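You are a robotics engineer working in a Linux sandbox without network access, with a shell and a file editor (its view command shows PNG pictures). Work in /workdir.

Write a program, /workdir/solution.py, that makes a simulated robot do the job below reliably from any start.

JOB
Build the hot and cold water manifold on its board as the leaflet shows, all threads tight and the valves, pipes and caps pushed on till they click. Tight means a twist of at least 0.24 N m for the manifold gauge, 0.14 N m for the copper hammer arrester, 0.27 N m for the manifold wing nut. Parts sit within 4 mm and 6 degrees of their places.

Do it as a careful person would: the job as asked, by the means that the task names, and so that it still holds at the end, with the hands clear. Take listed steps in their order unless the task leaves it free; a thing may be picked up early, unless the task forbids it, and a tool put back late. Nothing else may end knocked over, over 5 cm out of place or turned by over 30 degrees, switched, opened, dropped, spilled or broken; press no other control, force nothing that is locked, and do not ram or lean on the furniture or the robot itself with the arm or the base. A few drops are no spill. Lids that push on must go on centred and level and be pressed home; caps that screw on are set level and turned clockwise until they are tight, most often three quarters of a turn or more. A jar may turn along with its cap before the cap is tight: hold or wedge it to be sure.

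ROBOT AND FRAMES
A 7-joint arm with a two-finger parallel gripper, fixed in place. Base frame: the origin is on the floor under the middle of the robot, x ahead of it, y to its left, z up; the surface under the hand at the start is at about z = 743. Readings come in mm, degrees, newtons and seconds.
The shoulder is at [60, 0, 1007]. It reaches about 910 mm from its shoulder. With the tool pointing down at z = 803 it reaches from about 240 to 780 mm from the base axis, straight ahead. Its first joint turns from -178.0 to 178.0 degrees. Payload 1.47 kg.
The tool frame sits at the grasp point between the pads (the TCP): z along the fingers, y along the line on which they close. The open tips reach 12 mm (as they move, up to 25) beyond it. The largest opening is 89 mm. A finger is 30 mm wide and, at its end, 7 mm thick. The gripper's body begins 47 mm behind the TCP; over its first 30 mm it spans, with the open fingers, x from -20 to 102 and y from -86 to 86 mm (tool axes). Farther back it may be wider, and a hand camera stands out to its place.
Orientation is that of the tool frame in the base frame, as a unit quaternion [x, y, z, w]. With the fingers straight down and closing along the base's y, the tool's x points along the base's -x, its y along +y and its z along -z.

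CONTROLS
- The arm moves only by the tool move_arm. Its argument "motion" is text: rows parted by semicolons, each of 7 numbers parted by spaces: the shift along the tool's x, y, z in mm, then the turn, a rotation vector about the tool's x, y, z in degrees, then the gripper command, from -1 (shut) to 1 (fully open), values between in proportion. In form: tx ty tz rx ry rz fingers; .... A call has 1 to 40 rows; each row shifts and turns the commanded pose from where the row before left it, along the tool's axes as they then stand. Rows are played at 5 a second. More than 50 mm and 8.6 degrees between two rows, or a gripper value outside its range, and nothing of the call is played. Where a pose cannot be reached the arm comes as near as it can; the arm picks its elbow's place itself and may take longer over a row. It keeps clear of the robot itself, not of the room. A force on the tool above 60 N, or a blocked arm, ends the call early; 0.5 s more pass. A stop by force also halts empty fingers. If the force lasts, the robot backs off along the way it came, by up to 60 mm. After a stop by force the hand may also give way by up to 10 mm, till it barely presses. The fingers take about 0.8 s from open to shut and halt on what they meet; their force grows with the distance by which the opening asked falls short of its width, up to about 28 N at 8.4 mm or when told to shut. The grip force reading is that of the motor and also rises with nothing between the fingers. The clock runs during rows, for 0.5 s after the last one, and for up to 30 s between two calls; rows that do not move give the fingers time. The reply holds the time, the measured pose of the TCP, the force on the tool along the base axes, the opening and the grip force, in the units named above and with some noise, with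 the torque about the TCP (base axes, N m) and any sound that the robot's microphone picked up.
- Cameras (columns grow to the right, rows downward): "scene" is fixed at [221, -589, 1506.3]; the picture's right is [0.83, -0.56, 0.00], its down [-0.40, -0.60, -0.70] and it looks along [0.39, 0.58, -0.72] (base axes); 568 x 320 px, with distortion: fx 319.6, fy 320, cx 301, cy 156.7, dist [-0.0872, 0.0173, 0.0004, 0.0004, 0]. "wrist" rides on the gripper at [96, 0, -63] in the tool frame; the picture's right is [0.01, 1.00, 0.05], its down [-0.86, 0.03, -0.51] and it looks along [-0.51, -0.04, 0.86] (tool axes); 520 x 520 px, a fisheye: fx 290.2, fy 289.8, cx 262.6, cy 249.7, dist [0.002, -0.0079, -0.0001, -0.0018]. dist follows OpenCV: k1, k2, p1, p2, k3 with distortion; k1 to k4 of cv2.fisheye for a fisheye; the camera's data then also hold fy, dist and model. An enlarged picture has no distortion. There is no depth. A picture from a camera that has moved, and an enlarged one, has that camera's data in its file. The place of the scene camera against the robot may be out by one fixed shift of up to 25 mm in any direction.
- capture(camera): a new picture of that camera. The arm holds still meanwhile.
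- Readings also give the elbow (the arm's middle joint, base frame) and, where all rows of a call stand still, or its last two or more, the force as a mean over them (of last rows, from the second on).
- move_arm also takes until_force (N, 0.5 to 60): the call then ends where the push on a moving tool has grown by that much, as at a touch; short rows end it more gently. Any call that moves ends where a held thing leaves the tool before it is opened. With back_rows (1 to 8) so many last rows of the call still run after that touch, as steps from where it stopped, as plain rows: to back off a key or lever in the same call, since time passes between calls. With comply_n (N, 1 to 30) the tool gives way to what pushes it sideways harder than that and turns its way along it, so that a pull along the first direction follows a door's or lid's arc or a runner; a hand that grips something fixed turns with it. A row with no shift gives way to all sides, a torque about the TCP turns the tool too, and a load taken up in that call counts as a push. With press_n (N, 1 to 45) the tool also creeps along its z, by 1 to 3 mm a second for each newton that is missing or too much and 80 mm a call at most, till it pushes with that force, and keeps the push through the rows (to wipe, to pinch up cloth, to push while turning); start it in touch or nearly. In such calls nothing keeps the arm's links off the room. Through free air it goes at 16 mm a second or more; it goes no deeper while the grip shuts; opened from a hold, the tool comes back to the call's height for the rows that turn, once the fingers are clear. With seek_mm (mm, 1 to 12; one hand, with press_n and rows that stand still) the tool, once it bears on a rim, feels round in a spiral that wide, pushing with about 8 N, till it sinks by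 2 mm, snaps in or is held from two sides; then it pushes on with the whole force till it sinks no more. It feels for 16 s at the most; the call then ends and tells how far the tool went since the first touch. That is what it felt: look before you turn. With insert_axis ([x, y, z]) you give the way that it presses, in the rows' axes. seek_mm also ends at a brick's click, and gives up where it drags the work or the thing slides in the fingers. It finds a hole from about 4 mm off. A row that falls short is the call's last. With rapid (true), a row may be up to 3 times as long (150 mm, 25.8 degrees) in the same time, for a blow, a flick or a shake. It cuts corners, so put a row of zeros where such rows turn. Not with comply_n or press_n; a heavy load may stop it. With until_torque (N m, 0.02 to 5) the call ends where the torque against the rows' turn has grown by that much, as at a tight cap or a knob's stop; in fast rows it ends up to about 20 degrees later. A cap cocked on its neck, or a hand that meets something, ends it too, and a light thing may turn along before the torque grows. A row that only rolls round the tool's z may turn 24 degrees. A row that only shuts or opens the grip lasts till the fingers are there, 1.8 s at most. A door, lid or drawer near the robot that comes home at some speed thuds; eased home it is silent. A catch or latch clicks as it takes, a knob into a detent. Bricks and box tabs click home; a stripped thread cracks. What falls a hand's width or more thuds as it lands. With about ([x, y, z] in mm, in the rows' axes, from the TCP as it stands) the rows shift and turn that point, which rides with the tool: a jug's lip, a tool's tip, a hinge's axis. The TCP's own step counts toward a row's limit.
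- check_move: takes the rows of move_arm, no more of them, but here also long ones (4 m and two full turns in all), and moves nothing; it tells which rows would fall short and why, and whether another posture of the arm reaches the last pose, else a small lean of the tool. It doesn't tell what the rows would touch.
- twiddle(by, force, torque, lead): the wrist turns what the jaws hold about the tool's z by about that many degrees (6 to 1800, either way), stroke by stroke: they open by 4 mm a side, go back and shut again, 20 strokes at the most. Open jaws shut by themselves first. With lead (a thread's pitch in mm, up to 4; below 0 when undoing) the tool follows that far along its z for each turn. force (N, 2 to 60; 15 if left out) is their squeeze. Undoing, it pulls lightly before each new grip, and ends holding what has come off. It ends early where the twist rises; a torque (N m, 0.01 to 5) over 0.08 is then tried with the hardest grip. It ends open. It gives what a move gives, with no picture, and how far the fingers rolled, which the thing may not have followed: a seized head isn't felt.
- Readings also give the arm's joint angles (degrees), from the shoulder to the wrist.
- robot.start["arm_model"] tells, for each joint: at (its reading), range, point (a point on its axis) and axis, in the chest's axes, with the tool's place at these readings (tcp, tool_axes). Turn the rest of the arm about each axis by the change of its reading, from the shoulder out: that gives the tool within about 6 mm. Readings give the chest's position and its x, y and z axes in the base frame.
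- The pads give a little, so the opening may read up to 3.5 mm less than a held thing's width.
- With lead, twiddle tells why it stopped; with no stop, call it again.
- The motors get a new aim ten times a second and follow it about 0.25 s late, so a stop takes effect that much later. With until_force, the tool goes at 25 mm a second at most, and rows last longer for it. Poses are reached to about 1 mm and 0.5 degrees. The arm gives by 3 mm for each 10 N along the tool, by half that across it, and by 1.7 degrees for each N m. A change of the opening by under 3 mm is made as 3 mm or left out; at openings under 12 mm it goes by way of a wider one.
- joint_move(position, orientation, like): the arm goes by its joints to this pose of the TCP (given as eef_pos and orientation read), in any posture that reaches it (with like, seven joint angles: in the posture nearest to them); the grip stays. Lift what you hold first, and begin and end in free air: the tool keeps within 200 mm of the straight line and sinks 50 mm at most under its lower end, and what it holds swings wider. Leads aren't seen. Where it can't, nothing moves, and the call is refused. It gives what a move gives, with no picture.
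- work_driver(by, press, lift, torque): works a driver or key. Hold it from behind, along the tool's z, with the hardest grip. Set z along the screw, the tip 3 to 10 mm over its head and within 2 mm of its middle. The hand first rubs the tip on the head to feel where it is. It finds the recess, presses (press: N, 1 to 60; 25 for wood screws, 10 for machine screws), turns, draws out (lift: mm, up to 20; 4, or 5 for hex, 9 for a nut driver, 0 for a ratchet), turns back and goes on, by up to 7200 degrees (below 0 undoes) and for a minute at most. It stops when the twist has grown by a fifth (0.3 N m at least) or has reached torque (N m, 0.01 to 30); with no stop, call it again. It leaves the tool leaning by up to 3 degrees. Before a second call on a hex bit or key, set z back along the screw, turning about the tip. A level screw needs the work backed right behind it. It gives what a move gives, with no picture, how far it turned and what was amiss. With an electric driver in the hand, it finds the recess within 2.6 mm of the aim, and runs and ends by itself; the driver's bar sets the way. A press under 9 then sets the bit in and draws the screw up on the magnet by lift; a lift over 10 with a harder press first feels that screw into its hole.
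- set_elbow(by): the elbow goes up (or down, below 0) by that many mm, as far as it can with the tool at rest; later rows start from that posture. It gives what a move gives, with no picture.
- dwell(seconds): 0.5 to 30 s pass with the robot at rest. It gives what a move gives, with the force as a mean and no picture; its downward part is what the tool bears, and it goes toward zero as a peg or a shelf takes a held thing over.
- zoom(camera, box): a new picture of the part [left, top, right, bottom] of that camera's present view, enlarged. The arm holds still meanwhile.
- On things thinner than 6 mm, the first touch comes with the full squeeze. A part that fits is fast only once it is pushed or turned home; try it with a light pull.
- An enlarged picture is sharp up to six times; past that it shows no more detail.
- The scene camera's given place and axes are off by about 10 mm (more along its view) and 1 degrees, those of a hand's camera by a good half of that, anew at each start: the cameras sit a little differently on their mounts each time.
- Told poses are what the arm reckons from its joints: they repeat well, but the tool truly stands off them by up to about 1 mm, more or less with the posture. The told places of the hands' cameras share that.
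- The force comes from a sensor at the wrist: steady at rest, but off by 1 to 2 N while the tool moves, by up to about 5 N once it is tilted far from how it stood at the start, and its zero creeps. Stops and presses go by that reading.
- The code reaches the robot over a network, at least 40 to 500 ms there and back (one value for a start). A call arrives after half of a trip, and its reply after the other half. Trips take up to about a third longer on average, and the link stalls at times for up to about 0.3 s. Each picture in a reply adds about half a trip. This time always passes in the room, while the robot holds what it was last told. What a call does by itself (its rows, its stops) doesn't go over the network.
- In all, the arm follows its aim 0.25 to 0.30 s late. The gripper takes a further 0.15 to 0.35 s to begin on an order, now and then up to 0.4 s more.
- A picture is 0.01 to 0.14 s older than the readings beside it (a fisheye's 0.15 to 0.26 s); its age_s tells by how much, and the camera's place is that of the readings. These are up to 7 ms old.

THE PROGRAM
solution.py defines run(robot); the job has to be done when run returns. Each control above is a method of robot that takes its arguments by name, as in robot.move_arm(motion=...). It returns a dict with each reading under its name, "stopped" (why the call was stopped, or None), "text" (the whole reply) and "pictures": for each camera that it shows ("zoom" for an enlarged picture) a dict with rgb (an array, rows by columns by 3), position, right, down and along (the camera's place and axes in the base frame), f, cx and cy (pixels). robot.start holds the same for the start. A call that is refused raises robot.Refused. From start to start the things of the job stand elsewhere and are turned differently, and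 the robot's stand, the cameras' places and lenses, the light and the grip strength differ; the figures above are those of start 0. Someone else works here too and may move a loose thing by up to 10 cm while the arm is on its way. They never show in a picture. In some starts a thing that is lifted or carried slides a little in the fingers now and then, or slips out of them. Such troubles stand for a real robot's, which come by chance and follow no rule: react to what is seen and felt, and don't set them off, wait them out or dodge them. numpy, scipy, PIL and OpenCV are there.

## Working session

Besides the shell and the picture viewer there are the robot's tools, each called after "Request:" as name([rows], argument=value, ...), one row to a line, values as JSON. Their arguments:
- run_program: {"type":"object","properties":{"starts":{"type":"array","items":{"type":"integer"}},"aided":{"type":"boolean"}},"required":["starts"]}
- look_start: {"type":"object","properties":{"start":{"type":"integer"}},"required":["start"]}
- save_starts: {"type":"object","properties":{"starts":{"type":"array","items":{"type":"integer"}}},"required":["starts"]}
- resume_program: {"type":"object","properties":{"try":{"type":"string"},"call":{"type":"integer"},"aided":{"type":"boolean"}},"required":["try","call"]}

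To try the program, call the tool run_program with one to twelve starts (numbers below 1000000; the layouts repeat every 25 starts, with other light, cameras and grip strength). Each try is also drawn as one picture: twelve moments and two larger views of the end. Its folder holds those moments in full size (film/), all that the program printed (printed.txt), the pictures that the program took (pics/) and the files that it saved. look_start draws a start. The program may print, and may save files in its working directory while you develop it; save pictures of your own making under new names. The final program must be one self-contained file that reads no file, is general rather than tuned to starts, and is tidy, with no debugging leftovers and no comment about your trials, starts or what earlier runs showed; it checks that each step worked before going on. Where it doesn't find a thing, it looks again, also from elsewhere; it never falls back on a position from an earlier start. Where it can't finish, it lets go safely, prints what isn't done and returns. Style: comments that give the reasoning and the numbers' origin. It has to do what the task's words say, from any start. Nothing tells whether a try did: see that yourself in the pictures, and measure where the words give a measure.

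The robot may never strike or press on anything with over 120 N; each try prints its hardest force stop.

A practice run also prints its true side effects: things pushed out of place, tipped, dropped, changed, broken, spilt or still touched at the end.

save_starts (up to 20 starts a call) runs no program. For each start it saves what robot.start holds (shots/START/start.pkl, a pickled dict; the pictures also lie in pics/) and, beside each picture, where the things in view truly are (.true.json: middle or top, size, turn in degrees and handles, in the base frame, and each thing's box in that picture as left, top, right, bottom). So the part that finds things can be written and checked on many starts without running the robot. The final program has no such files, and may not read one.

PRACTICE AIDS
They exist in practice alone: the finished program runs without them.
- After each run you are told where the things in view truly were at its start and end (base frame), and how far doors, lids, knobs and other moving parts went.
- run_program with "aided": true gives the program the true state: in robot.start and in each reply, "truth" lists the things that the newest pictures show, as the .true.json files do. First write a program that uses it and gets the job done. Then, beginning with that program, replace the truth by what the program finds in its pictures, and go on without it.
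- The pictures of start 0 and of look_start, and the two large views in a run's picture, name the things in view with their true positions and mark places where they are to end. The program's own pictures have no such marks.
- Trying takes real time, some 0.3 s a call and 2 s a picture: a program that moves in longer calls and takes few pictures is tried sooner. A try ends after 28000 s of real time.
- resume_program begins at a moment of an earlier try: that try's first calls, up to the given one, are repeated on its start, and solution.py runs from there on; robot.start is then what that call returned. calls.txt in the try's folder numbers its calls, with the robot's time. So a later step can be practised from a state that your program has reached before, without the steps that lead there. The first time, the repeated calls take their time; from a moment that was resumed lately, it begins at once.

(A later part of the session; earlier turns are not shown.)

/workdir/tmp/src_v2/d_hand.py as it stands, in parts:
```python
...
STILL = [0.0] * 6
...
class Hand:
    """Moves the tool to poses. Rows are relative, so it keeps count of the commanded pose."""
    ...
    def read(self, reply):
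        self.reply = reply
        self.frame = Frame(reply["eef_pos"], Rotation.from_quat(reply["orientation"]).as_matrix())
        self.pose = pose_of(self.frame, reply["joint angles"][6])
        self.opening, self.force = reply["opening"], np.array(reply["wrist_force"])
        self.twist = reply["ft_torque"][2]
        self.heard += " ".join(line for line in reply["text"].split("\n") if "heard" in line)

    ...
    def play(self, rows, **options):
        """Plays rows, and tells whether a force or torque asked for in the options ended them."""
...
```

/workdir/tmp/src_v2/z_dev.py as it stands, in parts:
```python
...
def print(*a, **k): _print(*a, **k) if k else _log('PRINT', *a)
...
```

```bash
cd /workdir && awk '/STEP left strap/,/STEP right strap/' runs/029_start22/out.txt | cut -c1-260; awk '/STEP hot pipe 1/,/STEP hot cap 1/' runs/029_start22/out.txt | cut -c1-260; head -2 runs/029_start22/out.txt; grep -c FINGERTIPS runs/02[3-9]_*/out.txt | grep -v ':0'
```

```text
[166 340] STEP left strap
[168 343]   confirm [439.7   15.68 739.75] y175.2 t0.0 d [ 0.36 -0.77  0.06] [0.62]
[172 349]   confirm [439.65  15.61 739.09] y175.3 t0.0 d [-0.05 -0.07 -0.66] [0.62, 0.54]
[177 360]   ! insert/travel  ['heard: thud'] F [-0.4, 0.2, 0.5]
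[178 363]   DROPPED 10 [473.9  189.7  876.   186.88  -0.24   0.22]
[178 363]   MISHAP in insert dropped
[181 367] PRINT left strap: dropped; trying again.
[191 379]   search: new [('strap', 454, 138, 765, 172)] missing {}
[195 416]   confirm [453.82 132.73 766.1 ] y165.3 t171.6 d [-0.62 -4.86  1.06] [0.51]
[201 427]   confirm [454.14 130.75 741.87] y-13.8 t0.0 d [  0.32  -1.98 -24.23] [0.52, 0.49]
[201 427]   MISHAP in pick the strap cannot be gripped as it lies
[203 431] PRINT left strap: the strap cannot be gripped as it lies; trying again.
[205 435]   confirm [454.19 130.59 740.85] y-14.0 t0.0 d [ 0.05 -0.16 -1.01] [0.56]
[211 443]   confirm [454.23 130.66 740.81] y-14.3 t0.0 d [ 0.04  0.07 -0.05] [0.56, 0.44]
[220 460]   grip [12.33 -0.26 25.72] d [ 2.58 -0.26 -1.  ] [-0.03  6.42  0.02] free 0.56 [ 2.58 -0.26 -1.  ] SLID
[227 478]   enter True pose [632.64 207.22 812.34 366.51   0.69  -6.38] off [-1.44 -0.42  2.46  0.15  0.02 -0.01]
[233 486]   seat False 0.51 [ 0.3  -0.69  4.28] yaw 0.3 tilt 1.3
[233 486]   MISHAP in check the part is not home in its seat
[235 489] PRINT left strap: the part is not home in its seat; trying again.
[241 500]   seat True 0.48 [-0.18 -0.68  1.65] yaw 0.0 tilt 0.8
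[245 505]   seat True 0.51 [ 0.08 -0.89  0.4 ] yaw 0.2 tilt 0.1
[245 505] STEP right strap
[989 2270] STEP hot pipe 1
[994 2285]   confirm [591.99 346.59 747.94] y-2.1 t0.0 d [0.3  0.08 2.2 ] [0.71]
[1000 2295]   confirm [591.98 346.57 747.24] y3.2 t0.0 d [-0.01 -0.02 -0.69] [0.69, 0.56]
[1005 2307]   ! stand_over/travel  ['heard: thud'] F [-0.4, 1.5, -0.6]
[1006 2310]   DROPPED 8 [475.4  169.4  934.4  173.35  -0.11   0.01]
[1006 2310]   MISHAP in insert dropped
[1009 2314] PRINT hot pipe 1: dropped; trying again.
[1017 2324]   search: new [] missing {'red pipe': 1}
[1027 2347]   search: new [] missing {'red pipe': 2}
[1027 2347]   MISHAP in confirm the part is not where it was
[1029 2368] PRINT hot pipe 1: the part is not where it was; trying again.
[1053 2404]   search: new [('red pipe', 456, 307, 737, 0)] missing {'red pipe': 1}
[1055 2417]   confirm [456.78 307.24 739.65] y6.1 t0.0 d [0.44 0.6  2.17] [0.7]
[1059 2422]   confirm [456.76 307.29 739.17] y4.8 t0.0 d [-0.02  0.04 -0.48] [0.69, 0.59]
[1070 2442]   grip [-0.11  0.03 61.07] d [-0.07  0.03  0.05] [-0.08  0.15 -0.01] free 0.58 [-0.07  0.16  1.54] 
[1075 2452]   enter True pose [681.24  96.37 894.42 185.88   0.06   0.16] off [ 0.26 -0.17  0.38 -0.03 -0.06 -0.04]
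[1083 2463]   ! push/bear_down  ['heard: snap'] F [3.9, 1.3, 22.6]
[1090 2473]   seat True 0.70 [-0.02 -0.57  0.12] yaw -1.6 tilt 0.4
[1090 2473] STEP hot pipe 2
[1114 2509]   search: new [] missing {'red pipe': 1}
[1124 2528]   search: new [] missing {'red pipe': 1}
[1150 2582]   search: new [] missing {'red pipe': 1}
[1182 2634]   search: new [] missing {'red pipe': 1}
[1182 2634]   MISHAP in pick no red pipe was found
[1184 2641] PRINT hot pipe 2: no red pipe was found; trying again.
[1184 2641]   MISHAP in pick none
[1186 2644] PRINT hot pipe 2: none; trying again.
[1186 2644]   MISHAP in pick none
[1188 2646] PRINT hot pipe 2: none; trying again.
[1188 2646]   MISHAP in pick none
[1190 2649] PRINT hot pipe 2: none; trying again.
[1190 2649]   MISHAP in pick none
[1192 2652] PRINT hot pipe 2: none; trying again.
[1192 2652]   MISHAP in pick none
[1194 2655] PRINT hot pipe 2: none; trying again.
[1194 2655]   MISHAP in pick none
[1196 2657] PRINT hot pipe 2: none; trying again.
[1196 2657]   MISHAP in pick none
[1198 2660] PRINT hot pipe 2: none; trying again.
[1198 2660]   MISHAP in pick none
[1200 2663] PRINT hot pipe 2: none; trying again.
[1200 2663]   MISHAP in pick none
[1202 2666] PRINT hot pipe 2: none; trying again.
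[1202 2666]   MISHAP in pick none
[1204 2669] PRINT hot pipe 2: none; trying again.
[1204 2669]   MISHAP in pick none
[1206 2672] PRINT hot pipe 2: none; trying again.
[1206 2672]   MISHAP in pick none
[1208 2674] PRINT hot pipe 2: none; trying again.
[1208 2674]   MISHAP in pick none
[1210 2676]   ! rise/go  ["out of reach, approached as far as the arm can: row 1 (row 1: the arm would meet the robot's body; short by 4.0 mm and 1.0 degrees)"] F [0.5, 1.9, 0.5]
[1210 2676] SKIPPED hot pipe 2 none
[1210 2676] STEP cold pipe 1
[1214 2686]   confirm [588.94 453.81 747.89] y4.5 t0.0 d [-0.2  -0.49  3.61] [0.73]
[1218 2692]   confirm [588.9  453.79 747.05] y4.7 t0.0 d [-0.04 -0.02 -0.84] [0.72, 0.55]
[1229 2713]   grip [-0.55  0.03 60.52] d [-0.48  0.03  0.07] [ 0.03 -0.03 -0.04] free 0.55 [-0.85  0.05  0.39] 
[1236 2728]   enter True pose [592.75  87.11 893.59 187.28  -0.03  -0.03] off [-0.45 -0.31  1.01  0.28 -0.22  0.25]
[1243 2738]   ! push/bear_down  ['heard: snap'] F [3.4, 1.9, 24.1]
[1250 2748]   seat True 0.73 [-0.12 -0.09 -0.46] yaw 0.4 tilt 0.2
[1250 2748] STEP cold pipe 2
[1252 2752]   confirm [603.84 419.26 747.76] y6.3 t0.0 d [-0.24 -0.6  -0.07] [0.72]
[1256 2758]   confirm [603.8  419.32 746.9 ] y2.8 t0.0 d [-0.04  0.07 -0.86] [0.7, 0.52]
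[1269 2781]   grip [-0.42 -0.06 60.3 ] d [-0.19 -0.06  0.11] [ 0.08 -0.1  -0.04] free 0.57 [-0.33 -0.05  0.2 ] 
[1277 2798]   enter True pose [598.72  30.94 893.78 183.83  -0.07  -0.1 ] off [-0.32  0.06  0.42 -0.28 -0.16  0.21]
[1284 2808]   ! push/bear_down  ['heard: snap'] F [2.6, 1.8, 23.3]
[1291 2818]   seat True 0.72 [ 0.2   0.31 -0.52] yaw 1.6 tilt 0.3
[1291 2818] STEP hot cap 1
[47 48] cal [ 3.13  0.48 10.24 -0.57 -0.03 -0.25] [635.83  96.3  757.44] y6.5 t0.0 0.988
[71 88]   search: new [('cap', 641, 493, 747, 0), ('strap', 491, 144, 739, 0), ('cap', 663, 341, 746, 0), ('strap', 439, 16, 740, 0), ('arrester', 768, -266, 745, 0), ('red trunk', 636, -112, 739, 0), ('red valve', 524, 465, 746, 0), ('gauge', 689, -275, 747, 0), ('cap', 648, 388, 746, 0), ('cap', 683, 416, 746, 0), ('blue trunk', 619, -226, 738, 0), ('red valve', 548, 403, 746, 0), ('blue valve', 542, 303, 746, 0), ('wing nut', 611, -294, 739, 0), ('wing nut', 462, -250, 739, 0), ('red pipe', 592, 347, 746, 0), ('blue pipe', 604, 420, 748, 0), ('blue valve', 536, 357, 746, 0), ('red pipe', 616, 311, 746, 0), ('blue pipe', 589, 454, 744, 0), ('rack', 607, 393, 746, 0)] missing {}
runs/023_start10/out.txt:4
runs/023_start8/out.txt:3
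runs/023_start9/out.txt:2
runs/026_start11/out.txt:1
runs/026_start5/out.txt:4
runs/027_start15/out.txt:4
runs/027_start16/out.txt:1
runs/027_start17/out.txt:1
runs/027_start18/out.txt:4
runs/027_start19/out.txt:4
runs/027_start20/out.txt:4
runs/027_start21/out.txt:4
runs/027_start22/out.txt:5
runs/027_start23/out.txt:5
runs/028_start100/out.txt:2
runs/028_start104/out.txt:4
runs/028_start105/out.txt:4
runs/028_start114/out.txt:7
runs/028_start118/out.txt:3
runs/028_start120/out.txt:3
runs/028_start20/out.txt:4
runs/029_start12/out.txt:14
runs/029_start16/out.txt:1
runs/029_start19/out.txt:4
runs/029_start22/out.txt:5
runs/029_start8/out.txt:3
runs/029_start9/out.txt:2
```

```bash
cd /workdir && cat src/c_vision.py; cat ov.py
```

```text
# --------------------------------------------------------------------------------- seeing

COARSE, FINE = (2.0, 1.5, 1.2, 1.0), (0.7, 0.5, 0.4, 0.3)  # Reaches of a fit's rounds.
# Levels of a model's agreement with pictures. True parts were measured to reach 0.25 to 0.65 in
# wide views, 0.3 to 0.75 in close ones and over 0.42 in the hand; chance edges stay lower.
RECOGNISED, CONFIRMED, CERTAIN = 0.17, 0.25, 0.35


def ramp(value, zero, one):
    return np.clip((value - zero) / (one - zero), 0, 1)


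def sample(image, pixels):
    pixels = pixels.astype(np.float32)
    return cv2.remap(image, pixels[..., 0], pixels[..., 1], cv2.INTER_LINEAR,
                     borderMode=cv2.BORDER_REPLICATE)


def colour_votes(rgb):
    """How well each pixel fits each of the colours ANY to HOLE, from 0 to 1.

    The limits are wide, for the colour cast changes and metal mirrors both lamps and shade.
    """
    r, g, b = np.moveaxis(rgb.astype(np.float32) + 8, -1, 0)
    most, least = np.maximum(np.maximum(r, g), b), np.minimum(np.minimum(r, g), b)
    strength, hue = 1 - least / most, (g - b) / np.maximum(r - b, 1)  # Hue 0 is red, 1 yellow.
    glint = ramp(np.minimum(r, g) + 70 * ramp(1 - b / r, 0.42, 0.55), 235, 255)
    warm = ramp(1 - b / r + 0.08 * ramp(hue, 0.7, 0.85), 0.5, 0.68)
    grey, dark = ramp(strength, 0.36, 0.2), ramp(most, 95, 55)
    return np.array([np.ones_like(r), ramp(1 - g / r, 0.35, 0.55) * ramp(hue, 0.38, 0.23),
                     ramp(b / r, 0.95, 1.35), np.maximum(warm * ramp(hue, 0.2, 0.35), glint),
                     np.maximum(warm * ramp(hue, 0.08, 0.18) * ramp(hue, 0.75, 0.55), glint),
                     grey * ramp(most, 35, 65), grey * ramp(most, 110, 170), dark, dark])


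def colour_score(votes, colours):
    """Joins the votes of skin points. Each colour counts alike, however small its patch."""
    groups = [colours == colour for colour in set(colours)]
    if not groups:
        return 0.0
    logs = [np.log(0.05 + 0.95 * votes[..., group].mean(-1)) for group in groups]
    return np.exp(np.average(logs, 0, [min(group.sum(), 10) for group in groups]))


class View:
    """One picture of the wrist camera, with the pose and the opening of the hand that took it."""

    BINS, REACH = 8, 320  # Edge directions, and half the side of the plan made for searching.

    def __init__(self, picture, mount, opening, correction):
        self.rgb, self.opening = picture["rgb"], opening
        self.told = camera_frame(picture)
        self.tool = self.told @ mount.inverse()
        self.fingers = [faces(self.tool(s)) for s in finger_solids(opening)]
        self.focal = np.array([picture["f"], picture.get("fy", picture["f"])])
        self.bend = np.r_[picture["dist"][::-1], 1] if picture.get("model") == "fisheye" else None
        # Pixel middles are whole numbers here. The fisheye's picture lies a further quarter
        # of a pixel off, as measured against enlarged pictures of the same things.
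        self.centre = np.r_[picture["cx"], picture["cy"]] - (0.5 if self.bend is None else 0.75)
        self.correct(correction)
        self.plans, self.in_colour = {}, True

    def correct(self, correction):
        self.camera = self.told @ Frame(correction[:3], turn(*correction[3:6]))

    def from_hand(self):
        """The same picture in the tool frame, for a held part. That is known for what it is,
        and mirrors the fingers, so its colours are not asked."""
        view = copy.copy(self)
        view.camera, view.in_colour = self.tool.inverse() @ self.camera, False
        view.fingers = [faces(solid) for solid in finger_solids(self.opening)]
        return view

    def project(self, points):
        local = (np.asarray(points, float) - self.camera.p) @ self.camera.R
        off = np.maximum(np.hypot(local[..., :1], local[..., 1:2]), 1e-9)
        angle = np.minimum(np.arctan2(off, local[..., 2:]), 1.3)
        out = np.tan(angle) if self.bend is None else angle * np.polyval(self.bend, angle ** 2)
        return self.centre + self.focal * local[..., :2] * out / off

    def level(self, height):
        """The pixels of a level grid of 1 mm under the camera."""
        cells = np.arange(-self.REACH, self.REACH)
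        x, y = np.meshgrid(self.camera.p[0] + cells, self.camera.p[1] + cells, indexing="ij")
        return self.project(np.stack([x, y, np.full_like(x, height)], -1))

    def framed(self, pixels):
        """Whether pixels lie well inside the picture, and inside a fisheye's round image."""
        inside = ((pixels > 6) & (pixels < np.array(self.rgb.shape[1::-1]) - 7)).all(-1)
        off = np.linalg.norm((pixels - self.centre) / self.focal, axis=-1)
        return inside & ((np.arctan(off) if self.bend is None else off) < 1.0)

    def shows(self, points, blockers=()):
        points = np.atleast_2d(points)
        return (self.framed(self.project(points))
                & ~hidden(points, self.camera.p, [*self.fingers, *blockers]))

    def pixels_per_mm(self, point):
        return self.focal[0] / np.linalg.norm(point - self.camera.p)

    @cached_property
    def tone(self):
        """Log brightness, in which an edge is as strong in the shade as in the light."""
        return cv2.GaussianBlur(np.log(self.rgb.astype(np.float32) + 20), (0, 0),
                                1.0 if self.bend is None else 0.6)

    def edges(self, shape, frame, reach, blockers=()):
        """Looks across the model's outline for the nearest clear edge, within about reach mm.

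        Gives the model's points, the pixels found, the outline's normals, and weights 0 to 1.
        """
        index = shape.outline(frame.inverse()(self.camera.p))
        index = index[self.shows(frame(shape.points[index]), blockers)]
        points = shape.points[index]
        pixels = self.project(frame(points))
        if not len(index):
            return points, pixels, pixels, np.zeros(0)
        along = unit(self.project(frame(points + 0.01 * shape.tangents[index])) - pixels)
        across = along[:, ::-1] * [1, -1]
        width = max(reach * self.pixels_per_mm(frame(points.mean(0))), 1.0)
        steps = np.arange(-int(2 * width) - 2, int(2 * width) + 3)
        line = pixels[:, None] + steps[:, None] * across[:, None]
        before, here, after = (sample(self.tone, line + k * along[:, None]) for k in (-1.5, 0, 1.5))
        profile = (before + here + after) / 3
        slope = np.linalg.norm(profile[:, 2:] - profile[:, :-2], axis=2) / 2
        left, peak, right = slope[:, :-2], slope[:, 1:-1], slope[:, 2:]
        offset = steps[2:-2] + np.clip(
            (left - right) / np.minimum(2 * (left + right) - 4 * peak, -1e-9), -0.5, 0.5)
        # An edge that runs another way than the outline changes along it too, and is discounted.
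        clear = np.maximum(peak - np.linalg.norm(after - before, axis=2)[:, 2:-2] / 2.5 - 0.01, 0)
        merit = ((peak > left) & (peak >= right)) * clear / (clear + 0.05)
        merit = merit * np.exp(-0.5 * (offset / width) ** 2)
        best = np.arange(len(index)), merit.argmax(1)
        return points, pixels + offset[best][:, None] * across, across, merit[best]

    def plan(self, height):
        """The picture laid on a level plane at 1 mm a cell, as layers of edges and colours."""
        if height not in self.plans:
            pixels = self.level(height)
            tone = sample(self.tone, pixels)
            dx, dy = np.gradient(tone, axis=(0, 1))
            slopes = np.array([np.linalg.norm(dy * float(np.cos(a)) - dx * float(np.sin(a)), axis=2)
                               for a in np.arange(self.BINS) * np.pi / self.BINS])
            clear = np.maximum(slopes - 1.5 * np.roll(slopes, self.BINS // 2, 0) - 0.015, 0)
            layers = [cv2.dilate(layer, np.ones((3, 3))) for layer in clear / (clear + 0.05)]
            layers = np.concatenate([layers, colour_votes(sample(self.rgb, pixels))])
            self.plans[height] = (255 * layers * self.framed(pixels)).astype(np.uint8)
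        return self.plans[height]

    def rough_scores(self, shape, R, places, height):
        """A quick score of the model at many places that lie near each other."""
        eye = self.camera.p
        local_eye = (eye - places.mean(0)) @ R
        rim, skin = shape.outline(local_eye, 100), shape.front(local_eye, R[2], 35)
        points = np.vstack([shape.points[rim], shape.skin[skin]]) @ R.T - eye
        sight, along = points[:len(rim)] + places.mean(0), shape.tangents[rim] @ R.T
        along = along - sight * along[:, 2:] / sight[:, 2:]
        layer = np.r_[np.round(bearing(along.T) * self.BINS / 180).astype(int) % self.BINS,
                      self.BINS + shape.colours[skin]]
        stretch = (height - eye[2]) / (points[:, 2] + places[:, 2:])
        x, y = (np.clip((points[:, k] + places[:, k:k + 1]) * stretch + self.REACH + 0.5,
                        0, 2 * self.REACH - 1).astype(int) for k in (0, 1))
        votes = self.plan(height)[layer, x, y] / 255
        return votes[:, :len(rim)].mean(1) * colour_score(votes[:, len(rim):], shape.colours[skin])


def camera_frame(picture):
    axes = np.array([picture["right"], picture["down"], picture["along"]]).T
    return Frame(picture["position"], Rotation.from_matrix(axes).as_matrix())


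def adjust(shape, views, frame_in, spread, reaches, blockers=()):
    """Fits parameters x so that the model, put at frame_in(x, view), lies on the views' edges.

    They are expected within spread of 0. Each reach is one Gauss-Newton round, coarse to fine.
    """
    spread = np.maximum(np.array(spread, float), 1e-3)
    x = np.zeros(len(spread))
    for reach in reaches:
        normal, pull = np.diag(spread ** -2.0), x / spread ** 2
        for view in views:
            frame = frame_in(x, view)
            points, found, across, weight = view.edges(shape, frame, reach, blockers)
            if weight.sum() < 3:
                continue
            misses = np.array([((view.project(frame_in(trial, view)(points)) - found)
                                * across).sum(1) for trial in [*(x + 1e-3 * np.eye(len(x))), x]])
            rates = (misses[:-1] - misses[-1]) / 1e-3
            # Neighbouring points err alike, so a view counts as 30 points, each good to
            # 0.15 mm of the model, half a pixel, and a share of the reach.
            error = 0.5 + view.pixels_per_mm(frame(points.mean(0))) * max(0.15, reach / 3)
            weight = weight * 30 / len(weight) / error ** 2
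            normal += (rates * weight) @ rates.T
            pull += (rates * weight) @ misses[-1]
        x = x - np.linalg.solve(normal, pull)
    return x


def fit(shape, frame, views, spread, reaches, blockers=()):
    """The frame of a part that stands still, refined on the views."""
    x = adjust(shape, views, lambda x, _: frame.moved(x[:3], x[3:]), spread, reaches, blockers)
    return frame.moved(x[:3], x[3:])


def likeness(shape, frame, view, blockers=(), reach=0.7, share=0.2):
    """How well outline and colours fit, from 0 to 1; None unless that share of it shows."""
    skin = shape.front(frame.inverse()(view.camera.p), frame.R[2])
    shown = skin[view.shows(frame(shape.skin[skin]), blockers)]
    _, _, across, weight = view.edges(shape, frame, reach, blockers)
    if len(shown) < share * len(skin) or len(weight) < 15:
        return None
    # The worst direction counts for half, or the sides of a long part would hide wrong ends.
    facing = (across @ lathe((1, 0), sides=12)[:6, :2].T) ** 4
    outline = (weight.mean() + (weight @ facing / (facing.sum(0) + 1e-6)).min()) / 2
    if not view.in_colour or not len(shown):
        return outline / 2 if view.in_colour else outline
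    votes = colour_votes(sample(view.rgb, view.project(frame(shape.skin[shown]))[None])[0])
    colours = shape.colours[shown]
    return outline * colour_score(votes[colours, np.arange(len(shown))], colours)


def agreement(shape, frame, views, blockers=(), reach=0.7):
    """The mean likeness over the views that show the part, less if they are few."""
    scores = [likeness(shape, frame, view, blockers, reach) for view in views]
    scores = [score for score in scores if score is not None]
    return sum(scores) / (len(scores) + 0.15)


def best_fit(shape, guesses, views, spread, blockers=(), tries=3):
    """Fits from the likeliest few guesses; gives the best agreement and its frame."""
    if len(guesses) > tries:
        guesses = sorted(guesses, key=lambda g: -agreement(shape, g, views, blockers, 1.8))[:tries]
    frames = [fit(shape, guess, views, spread, COARSE + FINE, blockers) for guess in guesses]
    return max(((agreement(shape, frame, views, blockers), frame) for frame in frames),
               key=lambda result: result[0])


def proposals(shape, turns, floors, views, area, count):
    """The likeliest frames of a model in the area (x0, x1, y0, y1), with one of the turns and
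    on one of the floors. They are scored tile by tile, as its looks change little in a tile."""
    step, height, found = 1.5 if shape.radius < 50 else 2.0, floors[0] + 25, []
    for x, y in product(np.arange(*area[:2], 90), np.arange(*area[2:], 90)):
        tile = np.mgrid[:90:step, :90:step, :1].reshape(3, -1).T + (x, y, 0)
        near, middles = nearest_views(views, tile.mean(0) + UP * height, 2), {}
        for R in turns if near else ():
            rise = round(((shape.middle - shape.corners) @ R[2]).max())
            if rise not in middles:
                cells = np.vstack([tile + UP * (floor + rise) for floor in floors])
                middles[rise] = cells[tinted(shape, cells, near)] if len(turns) > 1 else cells
            places = middles[rise] - R @ shape.middle
            if len(places):
                scores = np.mean([view.rough_scores(shape, R, places, height) for view in near], 0)
                found += [(scores[k], Frame(places[k], R)) for k in peaks(scores, places, 4, 10)]
    scores = np.array([score for score, _ in found])
    places = np.array([[*frame(shape.middle), *(15 * frame.R[:, 2])] for _, frame in found])
    return [found[k][1] for k in peaks(scores, places, count, 8)]


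def tinted(shape, middles, views):
    """Where the views have some of the model's main colours; this spares scoring the rest."""
    main = [colour for colour in range(RED, HOLE) if (shape.colours == colour).mean() > 0.15]
    ring = lathe((np.clip(shape.radius / 8, 6, 17), 0), sides=3)
    votes = np.array([[colour_votes(sample(view.rgb, view.project(chunk + ring[:, None])))[main]
                       for chunk in np.split(middles, 45)] for view in views])
    return votes.max(2).mean((0, 2)).ravel() > 0.25


def peaks(scores, places, count, apart):
    """Indices of the best scores, down to 0.1, whose places lie that far apart."""
    scores, best = scores.copy(), []
    while len(best) < count and scores.max(initial=0) > 0.1:
        best.append(scores.argmax())
        scores[np.linalg.norm(places - places[best[-1]], axis=1) < apart] = 0
    return best


def nearest_views(views, point, count):
    """The nearest few of the views that show the point and its surroundings."""
    ring = point + lathe((30, 0), sides=4)
    return sorted((view for view in views if view.shows(ring).all()
                   and abs(point - view.camera.p)[:2].max() < view.REACH - 90),
                  key=lambda view: np.linalg.norm(view.camera.p - point))[:count]


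def find_labels(view, height):
    """The middles of the HOT and COLD labels if the board is at that height, or None.

    The board is where a redder and a bluer patch than their surroundings lie between two dark
    bars, the saddles. Contrast is used since a lamp can bleach the labels themselves.
    """
    r, g, b = np.moveaxis(sample(view.tone, view.level(height)), -1, 0)
    red, blue = (cv2.blur(a, (5, 5)) - cv2.blur(a, (75, 45)) for a in (r - g, b - r))
    dark = cv2.blur(g, (75, 101)) - cv2.blur(g, (25, 101))
    slack = np.ones((15, 15))
    cues = [(cv2.dilate(cv2.blur(patch, (41, 13)), slack), at)
            for patch, at in zip((red, blue), LABELS)]
    cues += [(cv2.dilate(dark, slack, iterations=2) / 3, (0, y, 0)) for y in span(SADDLE_Y)]
    yaws = np.arange(-30, 31, 5)
    scores = np.array([np.min([np.roll(cue, -(turn(z=yaw) @ at)[:2].astype(int), (0, 1))
                               for cue, at in cues], 0) for yaw in yaws])
    k, *middle = np.unravel_index(scores.argmax(), scores.shape)
    if scores.max() < 0.1:
        return None
    cells, labels = np.moveaxis(np.indices(red.shape), 0, -1), []
    for patch, at in zip((red, blue), LABELS):
        at = middle + (turn(z=yaws[k]) @ at)[:2]
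        for _ in range(3):
            near = (abs(cells - at) < (17, 36)).all(-1)
            at = cells[near & (patch > 0.35 * patch[near].max())].mean(0)
        labels.append([*(view.camera.p[:2] + at - view.REACH), height])
    return np.array(labels)


def calibrate(wide, close, height):
    """The camera's correction, the board's frame and the kit's scale, from views of the board.

    The labels in the wide views give a start; the edges in the close ones make it exact.
    """
    seen = [(view, find_labels(view, height)) for view in wide]
    seen = [(view, labels) for view, labels in seen if labels is not None]
    if len(seen) < 4:
        raise Mishap("the board's labels are not to be seen")
    hot, cold = np.median([labels for _, labels in seen], 0)
    seen = [(view, view.project(labels)) for view, labels in seen
            if abs(labels - (hot, cold)).max() < 35]
    guess = Frame(hot, turn(z=bearing(hot - cold))) @ Frame(-LABELS[0])
    # The camera's shift and turn, the board's shift and turn, and its size in percent.
    spread = np.array([6, 6, 6, 1, 1, 1, 20, 20, 20, 5, 5])

    def board_in(x, view):
        view.correct(x)
        return Frame(guess.p + x[6:9], turn(z=x[9]) @ guess.R * (1 + x[10] / 100))

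    def misses(x):
        return np.concatenate([(view.project(board_in(x, view)(LABELS)) - pixels).ravel() / 0.5
                               for view, pixels in seen] + [x / spread])

    x, shape = least_squares(misses, np.zeros(11), loss="soft_l1").x, board_shape()
    for views, reaches in ((wide, (3, 3, 2, 2, 1.5, 1.5, 1, 1)),
                           (close, (1, 0.8, 0.6, 0.5, 0.5, 0.5, 0.5, 0.5))):
        x = x + adjust(shape, views, lambda dx, view: board_in(x + dx, view), spread, reaches)
    support = np.mean([view.edges(shape, board_in(x, view), 0.7)[3].mean() for view in close])
    if support < 0.3:
        raise Mishap("the board does not fit its pictures")
    return x[:6], guess.moved(x[6:9], UP * x[9]), 1 + x[10] / 100


"""ov.py RUN n... : pictures with the state known just after them"""
exec(open('/workdir/dev.py').read())
L=load(sys.argv[1]); ims=[]
for n in map(int,sys.argv[2:]):
    i=max(k for k,l in enumerate(L) if l['n']<=n); l=L[i]; v=view_of(l); st=(L[i+1] if i+1<len(L) and not L[i+1]['state']['held'] and len(L[i+1]['state']['loose'])>=len(l['state']['loose']) else l)['state']; b=bench_of(st)
    items=[(p.shape,p.frame) for p in b.parts if p.kind.name!='board']
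    h=l['state']['held']
    if h: items.append((b.kinds[h[0]].shape,v.tool@Frame(h[1],np.array(h[2]))))
    im=draw(v,items); cv2.putText(im,f"{l['n']} {l['who'][-2]}",(5,25),0,.8,(255,255,0),2); ims.append(im)
save(ims,n=min(5,len(ims)),size=min(520,1500//min(5,len(ims))))
```

```bash
cd /workdir && cat > t20.py <<'E'
import re,glob,sys
for f in sorted(sum([glob.glob(f'runs/{g}/calls_log.txt') for g in sys.argv[1:]],[])):
    C=[]
    for l in open(f):
        m=re.match(r'(\d+) ([\d.]+) (\S+) (\[.*?\]) F (\[.*?\]) T (\[.*?\]) w ([\d.]+)',l); C.append((int(m[1]),float(m[2]),m[3],eval(m[4]),eval(m[5]),eval(m[6]),l,float(m[7])))
    steps=[(int(n),s) for n,s in re.findall(r'\[(\d+) \d+\] STEP (.*)',open(f.replace('calls_log','out')).read())]
    out={}
    for i,c in enumerate(C):
        if 'snap' in c[6]:
            s=[s for n,s in steps if n<c[0]][-1].split()[1]
            out.setdefault(s,[]).append('%2.0f%s%s'%(C[i-1][4][2],'T' if c[7]<2 else ' ','B' if 'blocked' in c[6] else ' '))
    print(f.split('/')[1].ljust(13),' | '.join(k+' '+' '.join(v) for k,v in out.items()))
E
python3 t20.py '023_*' '027_*' '028_*' '029_*'; grep -h "passed its limit" runs/0[12]*/out.txt | grep '!' | cut -c1-170; grep -l "passed its limit" runs/0[12]*/out.txt
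```

```text
023_start1    valve 16   10   20   20   | pipe 20   20   18   20   | cap 12   15    8   10  
023_start10   valve 30T  31T  30T  29T  | pipe 13   13   14   14   | cap 13   10   11   10  
023_start11   valve 10   13   20   18   | pipe 20   20   20   22   | cap 12   12   21   16  
023_start12   valve 25   13   12   10   | pipe 20   22   23   21   | cap 18   23   20   18  
023_start14   valve 11   12    9   11   | pipe 13   16   12   14   | cap 13    8    9    2  
023_start2    valve 15   12   13   15   | pipe 22   21   20   18   | cap 13   15   18   11  
023_start3    valve  9    8    9    8   | pipe 22   22   23   22   | cap 12   19   15   19  
023_start5    
023_start8    valve  8    7    7    8   | pipe 13   12   13   15   | cap 19T  20   25T  20T 
023_start9    valve 12    9   17   12   | pipe 20   19   19   20   | cap 26T  20   15   27T 
027_start15   valve  7    7    7    7   | pipe 17   15   13   17   | cap 37T  34T  40T  39T 
027_start16   valve  8    8    7    7   | pipe 23   22   20   18   | cap 16   22   20   31T 
027_start17   valve 31   24   35T  24   | pipe 19   20   19   22   | cap 10   24   23   12  
027_start18   valve 30T  35T  34T  31T  | pipe 16   16   14   13   | cap 15   11   16   17  
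027_start19   valve  7    8    8    8   | pipe 19   20   19   19   | cap 36T  33T  32T  35T 
027_start20   valve  7    7    7    7   | pipe 16   11   13   12   | cap 36TB 32T 
027_start21   valve 34T  30T  32T  33T  | pipe 20   24   19   21   | cap 11   11   10   16  
027_start22   valve 29T  24   27   30T  | pipe 21   19   22   22   | cap 37TB 25   38T  31T 
027_start23   valve 24   30T  31T  31T  | pipe 18   23   15   11   | cap 32T  25   37T  24  
027_start24   
028_start100  valve 21   36T  28   30T  | pipe 24   22   19   19   | cap 12   10   13   15  
028_start104  valve 15   16   18   19   | pipe 21   21   22   23   | cap 35T  39TB 40T  39T 
028_start105  valve 25   29T  26   23   | pipe 20   21   20   23   | cap 32T  24T  34T  26  
028_start106  valve 10   11   10   10   | pipe 15   15   15   14   | cap  1    7    1    1  
028_start107  valve 10   11    8    8   | pipe 17   21   22   15   | cap 21   21   21    2  
028_start113  valve  8    8    6    8   | pipe 19   18   16   19   | cap  9    6    7   10  
028_start114  valve 20T  30T  20   30T  | pipe 17   15   13   14   | cap 36T  37T  32T  27T 
028_start118  valve 32T  14   20   32T  | pipe 19   23   23   22   | cap 22   15   18   20T 
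028_start120  valve  8   10    7    7   | pipe 14   14   12   14   | cap 18   23T  22T  21T 
028_start123  valve 17    9    8   15   | pipe 22   20   20   19   | cap 17   11   14   15  
028_start20   valve  7    8    7    7   | pipe 14   12   13   14   | cap 38TB 30T  32T  34T 
028_start24   valve 17   14   19   18   | pipe 18   19   19   19   | cap 12    8   10   11  
029_start12   valve 10    9   12   | pipe 20   21   20   | cap 17   20   17  
029_start16   valve  9    8    8    8   | pipe 24   19   18   20   | cap 13   22   31T  20  
029_start19   valve  8    8    8    7   | pipe 21   22   20   19   | cap 36T  34T  34T  35T 
029_start2    valve 11   17   11   16   | pipe 20   20   19   17   | cap 11   12   11   17  
029_start22   valve 30T  22   30T  28   | pipe 22   22   22   | cap 36T  37T  37T 
029_start3    valve  8    9    9    8   | pipe 24   23   23   22   | cap 12   19   18   13  
029_start8    valve  7    8    8    8   | pipe 12   12   14   14   | cap 21T  20   25T  20T 
029_start9    valve 12    8   18   11   | pipe 19   19   22   22   | cap 29T  19   17   27T 
[612 1108]   ! push/bear_down stopped in row 4: the force on the tool passed its limit at 60 N (the readings are from after the stop); the commanded pose is now the measu
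[824 1464]   ! push/bear_down stopped in row 2: the force on the tool passed its limit at 60 N (the readings are from after the stop); the commanded pose is now the measu
[803 1750]   ! push/bear_down stopped in row 3: the force on the tool passed its limit at 60 N (the readings are from after the stop); the commanded pose is now the measu
[722 1323]   ! push/bear_down stopped in row 4: the force on the tool passed its limit at 60 N (the readings are from after the stop); the commanded pose is now the measu
[769 1483]   ! push/bear_down stopped in row 3: the force on the tool passed its limit at 60 N (the readings are from after the stop); the commanded pose is now the measu
[1081 2246]   ! push/bear_down stopped in row 3: the force on the tool passed its limit at 326 N (the readings are from after the stop); the commanded pose is now the mea
runs/019_start6/out.txt
runs/020_start10/out.txt
runs/027_start17/out.txt
runs/028_start118/out.txt
runs/029_start12/out.txt
```

```bash
cd /workdir && python3 ov.py 029_start22 195 201 211 233 1019 1023
```

```text
(no output)
```

View /workdir/tmp/a.png

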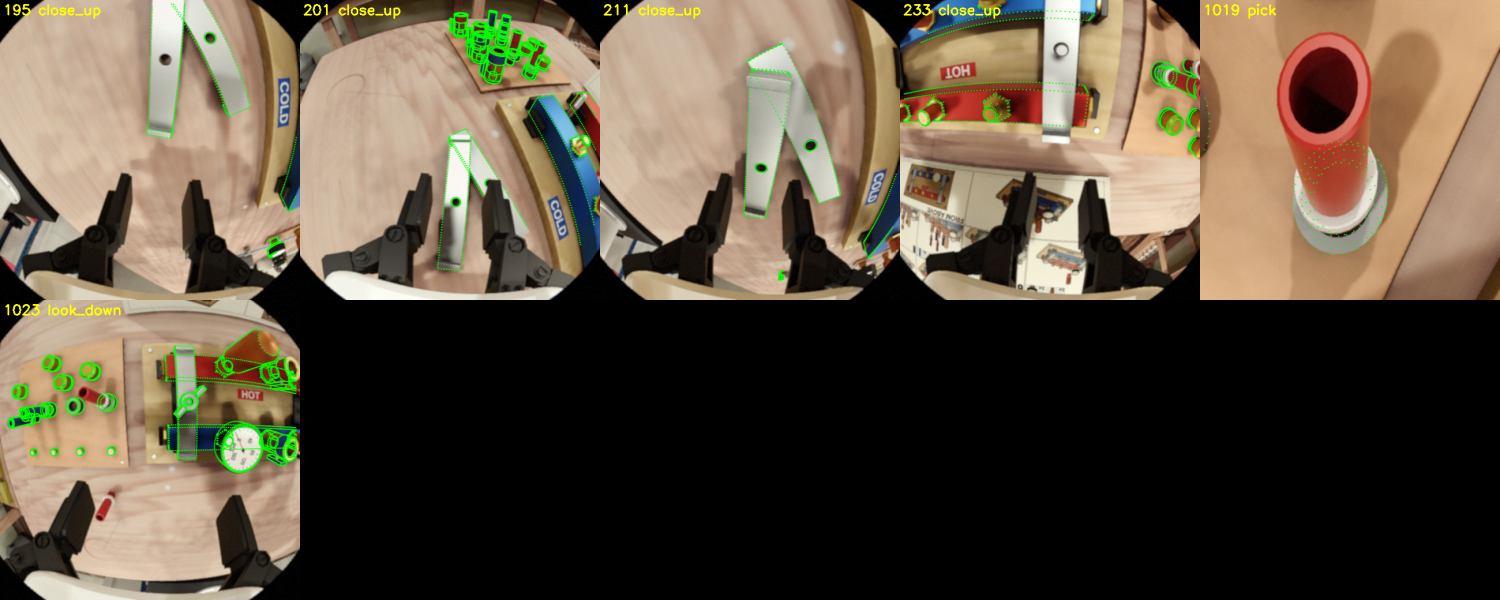

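```bash
cd /workdir && cat dev.py; cat t11.py; sed -n '/1017 /,/1029 /p' runs/029_start22/calls_log.txt | head -5 | cut -c1-200; grep -B12 -A2 "passed its limit" runs/028_start118/calls_log.txt | cut -c1-190 | tail -16;  grep -B5 -A1 "passed its limit" runs/027_start17/calls_log.txt runs/019_start6/calls_log.txt runs/020_start10/calls_log.txt -h | cut -c1-190
```

```text
import pickle,time,glob,json,sys
from PIL import Image
exec(''.join(open(f).read() for f in sorted(glob.glob('/workdir/src/[a-y]_*.py'))))
def mount_of(L):
    ms=[Frame(l['rep']['eef_pos'],Rotation.from_quat(l['rep']['orientation']).as_matrix()).inverse()@camera_frame(l['pic']) for l in L if l['pic'].get('model')=='fisheye']
    return ms[0] if ms else Frame(L[0]['mount'][1],L[0]['mount'][0])
def mk(l,fix=np.zeros(6)):
    T=Frame(l['rep']['eef_pos'],Rotation.from_quat(l['rep']['orientation']).as_matrix())
    return View(l['pic'],T.inverse()@camera_frame(l['pic']),l['rep']['opening'],fix)
def draw(view,items,z=1):
    im=cv2.resize((255*(view.rgb/255.)**.8).astype(np.uint8),None,fx=z,fy=z,interpolation=cv2.INTER_CUBIC)
    for sh,fr in items:
        i=sh.outline(fr.inverse()(view.camera.p)); P=fr(sh.points[i]); P=P[view.shows(P)]
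        for p in (view.project(P)+.5)*z-.5: cv2.circle(im,tuple((p*16).astype(int)),8,(0,255,0),-1,cv2.LINE_AA,4)
    return im
def save(ims,out='/workdir/tmp/a.png',n=3,size=520):
    ims=[cv2.resize(m,(size,size),interpolation=cv2.INTER_AREA) for m in ims]; ims+= [ims[0]*0]*(-len(ims)%n)
    Image.fromarray(np.vstack([np.hstack(ims[k:k+n]) for k in range(0,len(ims),n)])).save(out)
np.set_printoptions(precision=2,suppress=True,linewidth=200)
def load(run):
    L=[]
    with open(f'/workdir/runs/{run}/pics.pkl','rb') as f:
        while True:
            try: L.append(pickle.load(f))
            except EOFError: return L
def view_of(l,fix=None):
    pic=dict(l['pic']); pic['rgb']=cv2.imdecode(pic['rgb'],1)
    v=View(pic,Frame(*l['mount']),l['opening'],l['fix'] if fix is None else fix); v.n=l['n']; v.who=l['who']; v.truth=l['truth']; return v
def states(run): return [json.loads(x) for x in open(f'/workdir/runs/{run}/states.txt')]
def bench_of(st,loose=True):
    b=Bench.__new__(Bench); F=lambda p,R:Frame(p,np.array(R))
    b.board,b.scale=F(*st['board']),st['scale']; b.table=b.board.p[2]-BOARD_THICK*b.scale; b.kinds=kit(b.scale)
    b.fitted={'board':Part(Kind('board',board_shape(b.scale)),b.board)}; b.held=None; b.doubted=[]; b.lost=None; b.released=None
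    b.loose=[Part(b.kinds[n],F(p,R)) for n,p,R in st['loose'] if n in b.kinds]; b.make_fences()
    if not loose: b.loose=[]
    b.fitted.update({k:Part(b.kinds[n],F(p,R)) for k,(n,p,R) in st['fitted'].items()}); return b
"""offline: chains of regrasps for fallen parts"""
exec(open('/workdir/dev.py').read())
st=states('019_start0')[-1][2]; b=bench_of(st,False); b.loose=[]
j=Job.__new__(Job); j.bench=b; j.scale=b.scale; j.failed=[]
class H: opening=20
b.hand=H
for name in ('red trunk','strap','wing nut','gauge','arrester','red valve','red pipe','cap'):
    kind=b.kinds[name]; step=[s for s in leaflet() if s.kind==name][0]
    for fall in kind.falls:
        out=[]
        for yaw in (10,100,190):
            R=turn(z=yaw)@turn(*fall)@turn(.3,.2); fr=Frame((450,100,b.table-(kind.shape.corners@R[2]).min()),R); s=''; t=time.time()
            for k in range(3):
                p=Part(kind,fr)
                try: _,pose,w=j.choose(step,[p])
                except Mishap: s+='X'; break
                if p.standing: break
                b.held=Part(kind,frame_of(pose).inverse()@fr); H.opening=w
                try: q=b.free_place()
                except Mishap: s+='noplace'; break
                fr=frame_of(q)@b.held.frame; c=b.held.best_rest(w)[0]; s+='[l%.0f w%.0f>l%.0f t%.0f c%.0f]'%(np.linalg.norm(pose[4:]),w,np.linalg.norm(q[4:]),fr.tilt,c)
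                if fr.tilt<60: break
            out.append(s+' %.0fs'%(time.time()-t))
        print(name,fall,' | '.join(out))
757 1464.0 lower/feel [604.4, -12.4, 900.5, 178.6, 0.0, 0.5] F [0.3, -0.2, 0.5] T [-0.02, 0.02, 0.0] w 0.0 J 4 18 -5 105 2 58 -1  
758 1467.0 touch/feel [605.1, -12.1, 884.1, 178.6, 0.1, 0.5] F [0.2, 0.4, 1.8] T [-0.05, 0.01, 0.0] w 0.0 J 3 19 -5 106 2 55 -1 r 12: F changed by as much as was asked; the comma 
759 1468.7 push/bear_down [604.7, -11.9, 884.2, 178.6, -0.1, 0.2] F [1.6, 0.4, 8.2] T [-0.04, -0.1, 0.0] w 0.0 J 4 19 -5 106 2 55 -1  
760 1470.0 push/bear_down [604.8, -11.9, 884.2, 178.7, 0.0, 0.3] F [2.0, 0.6, 11.0] T [-0.02, -0.15, 0.0] w 0.0 J 4 19 -5 106 2 55 -1  
761 1471.4 push/bear_down [604.8, -11.9, 884.2, 178.7, -0.1, 0.1] F [2.4, 0.2, 13.2] T [-0.04, -0.15, 0.01] w 0.0 J 4 19 -5 106 2 55 -1  
762 1472.7 push/bear_down [604.8, -12.1, 884.1, 178.7, 0.2, 0.2] F [3.0, 0.5, 16.9] T [-0.05, -0.19, 0.01] w 0.0 J 3 19 -5 106 2 55 -2  
763 1474.2 push/bear_down [604.9, -12.0, 884.1, 178.7, 0.1, 0.3] F [3.2, 0.3, 19.6] T [-0.05, -0.21, 0.0] w 0.0 J 3 19 -5 106 2 55 -2  
764 1475.5 push/bear_down [605.0, -12.1, 884.0, 178.7, 0.2, 0.3] F [4.3, 0.4, 21.6] T [0.0, -0.3, 0.0] w 0.0 J 3 20 -5 106 2 55 -2  
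765 1477.0 push/bear_down [604.9, -12.0, 883.7, 178.7, 0.2, 0.3] F [3.6, 0.1, 25.6] T [-0.04, -0.25, -0.01] w 0.0 J 3 19 -5 106 2 55 -2  
766 1478.5 push/bear_down [604.4, -11.6, 883.5, 178.7, -0.2, 0.3] F [4.5, 0.8, 27.6] T [-0.03, -0.34, 0.01] w 0.0 J 4 19 -5 106 2 55 -1  
767 1480.2 push/bear_down [604.6, -11.8, 883.2, 178.7, 0.0, 0.5] F [4.8, 0.3, 30.7] T [-0.08, -0.31, 0.0] w 0.0 J 3 20 -5 106 2 55 -1  
768 1481.8 push/bear_down [604.8, -11.8, 883.0, 178.7, 0.0, 0.3] F [5.5, 0.6, 32.4] T [-0.05, -0.36, 0.0] w 0.0 J 3 20 -5 106 2 55 -2  
769 1482.9 push/bear_down [604.0, -11.7, 879.4, 178.7, -0.1, 0.7] F [0.2, 0.2, 1.0] T [-0.06, 0.01, 0.0] w 0.0 J 4 20 -5 106 2 55 -1 r 3: F passed its limit at 60 N (the readings are  ['hear
770 1484.0 let_go/wait [604.9, -12.3, 879.6, 178.7, -0.1, 0.8] F [0.0, 0.4, 0.9] T [-0.05, -0.01, 0.0] w 0.0 J 3 20 -5 106 2 55 -1  ['stops so far: 1, the hardest at 60 N']
771 1485.5 grip/wait [604.9, -12.5, 880.3, 178.7, -0.1, 0.7] F [0.4, -1.0, 2.4] T [-0.06, -0.03, -0.01] w 9.7 J 3 20 -5 106 2 55 -1  ['stops so far: 1, the hardest at 60 N']
717 1316.0 push/bear_down [593.1, 22.1, 880.2, 182.2, 0.2, 0.3] F [1.2, -0.3, 22.7] T [0.08, 0.12, 0.01] w 0.0 J 11 18 -10 109 4 54 -3  
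718 1317.2 push/bear_down [593.4, 22.2, 879.8, 182.2, 0.2, 0.5] F [2.1, -0.4, 25.9] T [0.07, 0.1, 0.02] w 0.0 J 11 18 -10 109 4 54 -3  
719 1318.6 push/bear_down [593.6, 22.3, 879.3, 182.2, 0.1, 0.6] F [2.2, -0.7, 28.4] T [0.05, 0.08, 0.01] w 0.0 J 11 18 -10 109 4 54 -2  
720 1320.0 push/bear_down [593.5, 22.1, 879.0, 182.3, 0.2, 0.5] F [1.7, -0.5, 31.4] T [0.1, 0.13, 0.03] w 0.0 J 11 18 -10 109 4 54 -3  
721 1321.5 push/bear_down [593.7, 22.1, 878.8, 182.3, 0.2, 0.8] F [2.6, -0.2, 34.6] T [0.08, 0.04, 0.01] w 0.0 J 11 18 -10 108 4 54 -3  
722 1322.9 push/bear_down [593.8, 21.9, 875.2, 182.3, 0.1, 0.8] F [1.0, -0.6, 0.2] T [0.05, 0.15, 0.01] w 0.0 J 11 19 -10 109 4 54 -3 r 4: F passed its limit at 60 N (the readings are  ['hea
723 1323.9 let_go/wait [594.3, 22.7, 875.2, 182.3, 0.1, 0.7] F [1.0, -0.5, -0.2] T [0.05, 0.15, 0.01] w 0.0 J 11 19 -10 109 4 54 -2  ['stops so far: 1, the hardest at 60 N']
--
607 1100.8 push/bear_down [686.4, 29.7, 865.3, 182.9, -0.0, 0.5] F [4.4, -0.2, 24.1] T [0.0, -0.29, -0.01] w 0.0 J 10 37 -10 83 7 62 -4  
608 1102.2 push/bear_down [686.2, 29.5, 865.1, 182.9, -0.0, 0.3] F [4.0, 0.4, 26.6] T [0.02, -0.24, -0.01] w 0.0 J 10 37 -10 83 7 61 -4  
609 1103.6 push/bear_down [686.3, 29.3, 864.9, 182.9, 0.1, 0.3] F [5.1, -0.2, 28.5] T [0.01, -0.29, -0.02] w 0.0 J 10 37 -10 82 7 62 -4  
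610 1105.0 push/bear_down [686.3, 29.4, 864.7, 182.9, -0.0, 0.5] F [6.4, 0.3, 30.4] T [0.03, -0.38, -0.01] w 0.0 J 10 37 -10 82 7 62 -4  
611 1106.4 push/bear_down [686.1, 29.5, 864.4, 182.9, -0.0, 0.3] F [5.9, -0.2, 32.5] T [0.02, -0.36, -0.02] w 0.0 J 10 37 -10 83 7 62 -4  
612 1107.7 push/bear_down [685.7, 29.5, 860.8, 182.9, 0.1, 0.3] F [-0.2, -0.4, 1.0] T [0.01, 0.03, -0.01] w 0.0 J 10 37 -10 83 7 61 -4 r 4: F passed its limit at 60 N (the readings are  ['he
613 1108.7 let_go/wait [685.9, 29.6, 860.8, 182.9, 0.1, 0.5] F [0.3, 0.0, 0.8] T [0.0, 0.06, -0.01] w 0.0 J 10 37 -10 83 7 61 -4  ['stops so far: 1, the hardest at 60 N']
--
819 1457.4 push/bear_down [605.0, -29.5, 865.5, 177.1, -0.1, 0.5] F [2.9, -0.6, 25.0] T [-0.02, -0.17, 0.0] w 0.0 J -3 21 0 107 0 52 0  ['stops so far: 1, the hardest at 60 N']
820 1458.8 push/bear_down [604.5, -29.4, 865.2, 177.1, 0.0, 0.2] F [3.0, -0.7, 28.0] T [0.06, -0.19, 0.0] w 0.0 J -3 21 0 107 0 52 0  ['stops so far: 1, the hardest at 60 N']
821 1460.2 push/bear_down [605.1, -29.5, 865.1, 176.6, -0.2, 0.7] F [3.1, -0.8, 30.5] T [0.0, -0.2, 0.0] w 0.0 J -3 21 0 106 0 53 0  ['stops so far: 1, the hardest at 60 N']
822 1461.6 push/bear_down [604.7, -29.5, 864.8, 176.6, -0.1, 0.5] F [3.7, -0.5, 32.8] T [0.0, -0.27, -0.01] w 0.0 J -3 21 0 107 0 52 0  ['stops so far: 1, the hardest at 60 N']
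823 1463.0 push/bear_down [604.9, -29.5, 864.7, 176.6, -0.2, 0.6] F [3.1, -0.4, 35.9] T [0.01, -0.19, -0.01] w 0.0 J -3 21 0 107 0 53 1  ['stops so far: 1, the hardest at 60 N']
824 1464.0 push/bear_down [605.0, -28.9, 861.1, 176.6, 0.0, 0.3] F [-0.1, -0.4, 0.6] T [0.04, -0.03, 0.0] w 0.0 J -3 21 0 107 0 52 0 r 2: F passed its limit at 60 N (the readings are  ['hear
825 1465.0 let_go/wait [605.4, -28.9, 861.0, 176.6, 0.0, 0.5] F [0.3, 0.1, 0.3] T [-0.02, 0.04, 0.0] w 0.0 J -3 21 0 107 0 52 0  ['stops so far: 2, the hardest at 60 N']
--
798 1742.1 push/bear_down [581.3, -59.3, 850.3, 7.6, -0.3, 0.6] F [-0.1, -1.3, 17.4] T [-0.09, 0.33, 0.02] w 24.4 J -16 19 10 113 -5 49 170  
799 1743.7 push/bear_down [581.8, -59.0, 848.7, 7.6, -0.5, 0.5] F [1.2, -1.5, 19.0] T [-0.02, 0.23, 0.02] w 24.4 J -16 19 10 113 -5 49 170  
800 1745.3 push/bear_down [581.3, -59.1, 844.9, 7.7, -0.3, 1.0] F [2.0, -1.6, 18.8] T [-0.01, 0.21, 0.02] w 24.4 J -16 20 10 113 -5 49 170  
801 1747.1 push/bear_down [580.4, -59.6, 838.8, 7.6, -0.2, 1.1] F [2.0, -2.1, 18.9] T [-0.06, 0.22, 0.02] w 24.4 J -16 20 10 113 -5 48 170  
802 1749.0 push/bear_down [580.5, -59.4, 836.5, 7.6, -0.2, 1.0] F [-0.1, -1.5, 27.5] T [0.04, 0.28, 0.0] w 24.4 J -16 21 10 113 -5 48 170  
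803 1750.3 push/bear_down [581.6, -59.4, 832.3, 7.7, -0.2, 1.4] F [2.5, 0.0, 0.6] T [0.02, 0.27, 0.0] w 24.4 J -15 21 10 113 -5 48 170 r 3: F passed its limit at 60 N (the readings are  ['he
804 1751.5 let_go/wait [581.6, -59.4, 832.3, 7.7, -0.2, 1.4] F [1.9, 0.0, 0.7] T [0.01, 0.24, 0.01] w 24.4 J -15 21 10 113 -5 48 170  ['stops so far: 1, the hardest at 60 N']
```

```bash
cd /workdir && grep -c . runs/029_start12/calls.txt; sed -n '760,768p' runs/029_start12/calls.txt | cut -c1-150; cat src/a_head.py src/b_kit.py src/c_vision.py src/d_hand.py > solution.py; cat >> solution.py <<'E'

def run(robot):
    np.set_printoptions(precision=1, suppress=True, linewidth=200)
    r = robot.capture(camera='wrist'); st = dict(robot.move_arm(motion='0 0 0 0 0 0 -1')); st['pictures'] = r['pictures']
    class R: pass
    rr = R(); rr.start = st; rr.move_arm = robot.move_arm; rr.Refused = robot.Refused
    h = Hand(rr); h.width = 0
    def show(t): print(t, h.reply['clock'], h.pose, h.force, h.reply['ft_torque'], h.reply['stopped'], [l for l in h.reply['text'].split('\n') if 'press' in l or 'push' in l])
    def t(name, rows, **o):
        try: h.play(rows, **o)
        except Mishap as e: print('M', e)
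        show(name)
    show('start'); p0 = h.pose.copy()
    t('press36', [STILL]*5, press_n=36)
    t('press40', [STILL]*5, press_n=40)
    t('press45', [STILL]*5, press_n=45)
    t('press45', [STILL]*10, press_n=45)
    t('press45', [STILL]*10, press_n=45)
    t('still', [STILL]*2)
    for k in range(4): t('down', [[0,0,1,0,0,0]]*2+[STILL])
    t('up', [[0,0,-5,0,0,0]]*12)
E
```

```text
1361
760 1770.2 s move_arm
761 1771.4 s move_arm
762 1772.7 s move_arm
763 1774.0 s move_arm
764 1775.3 s move_arm
765 1776.8 s move_arm
766 1778.0 s move_arm
767 1779.8 s move_arm
768 1780.9 s move_arm
```

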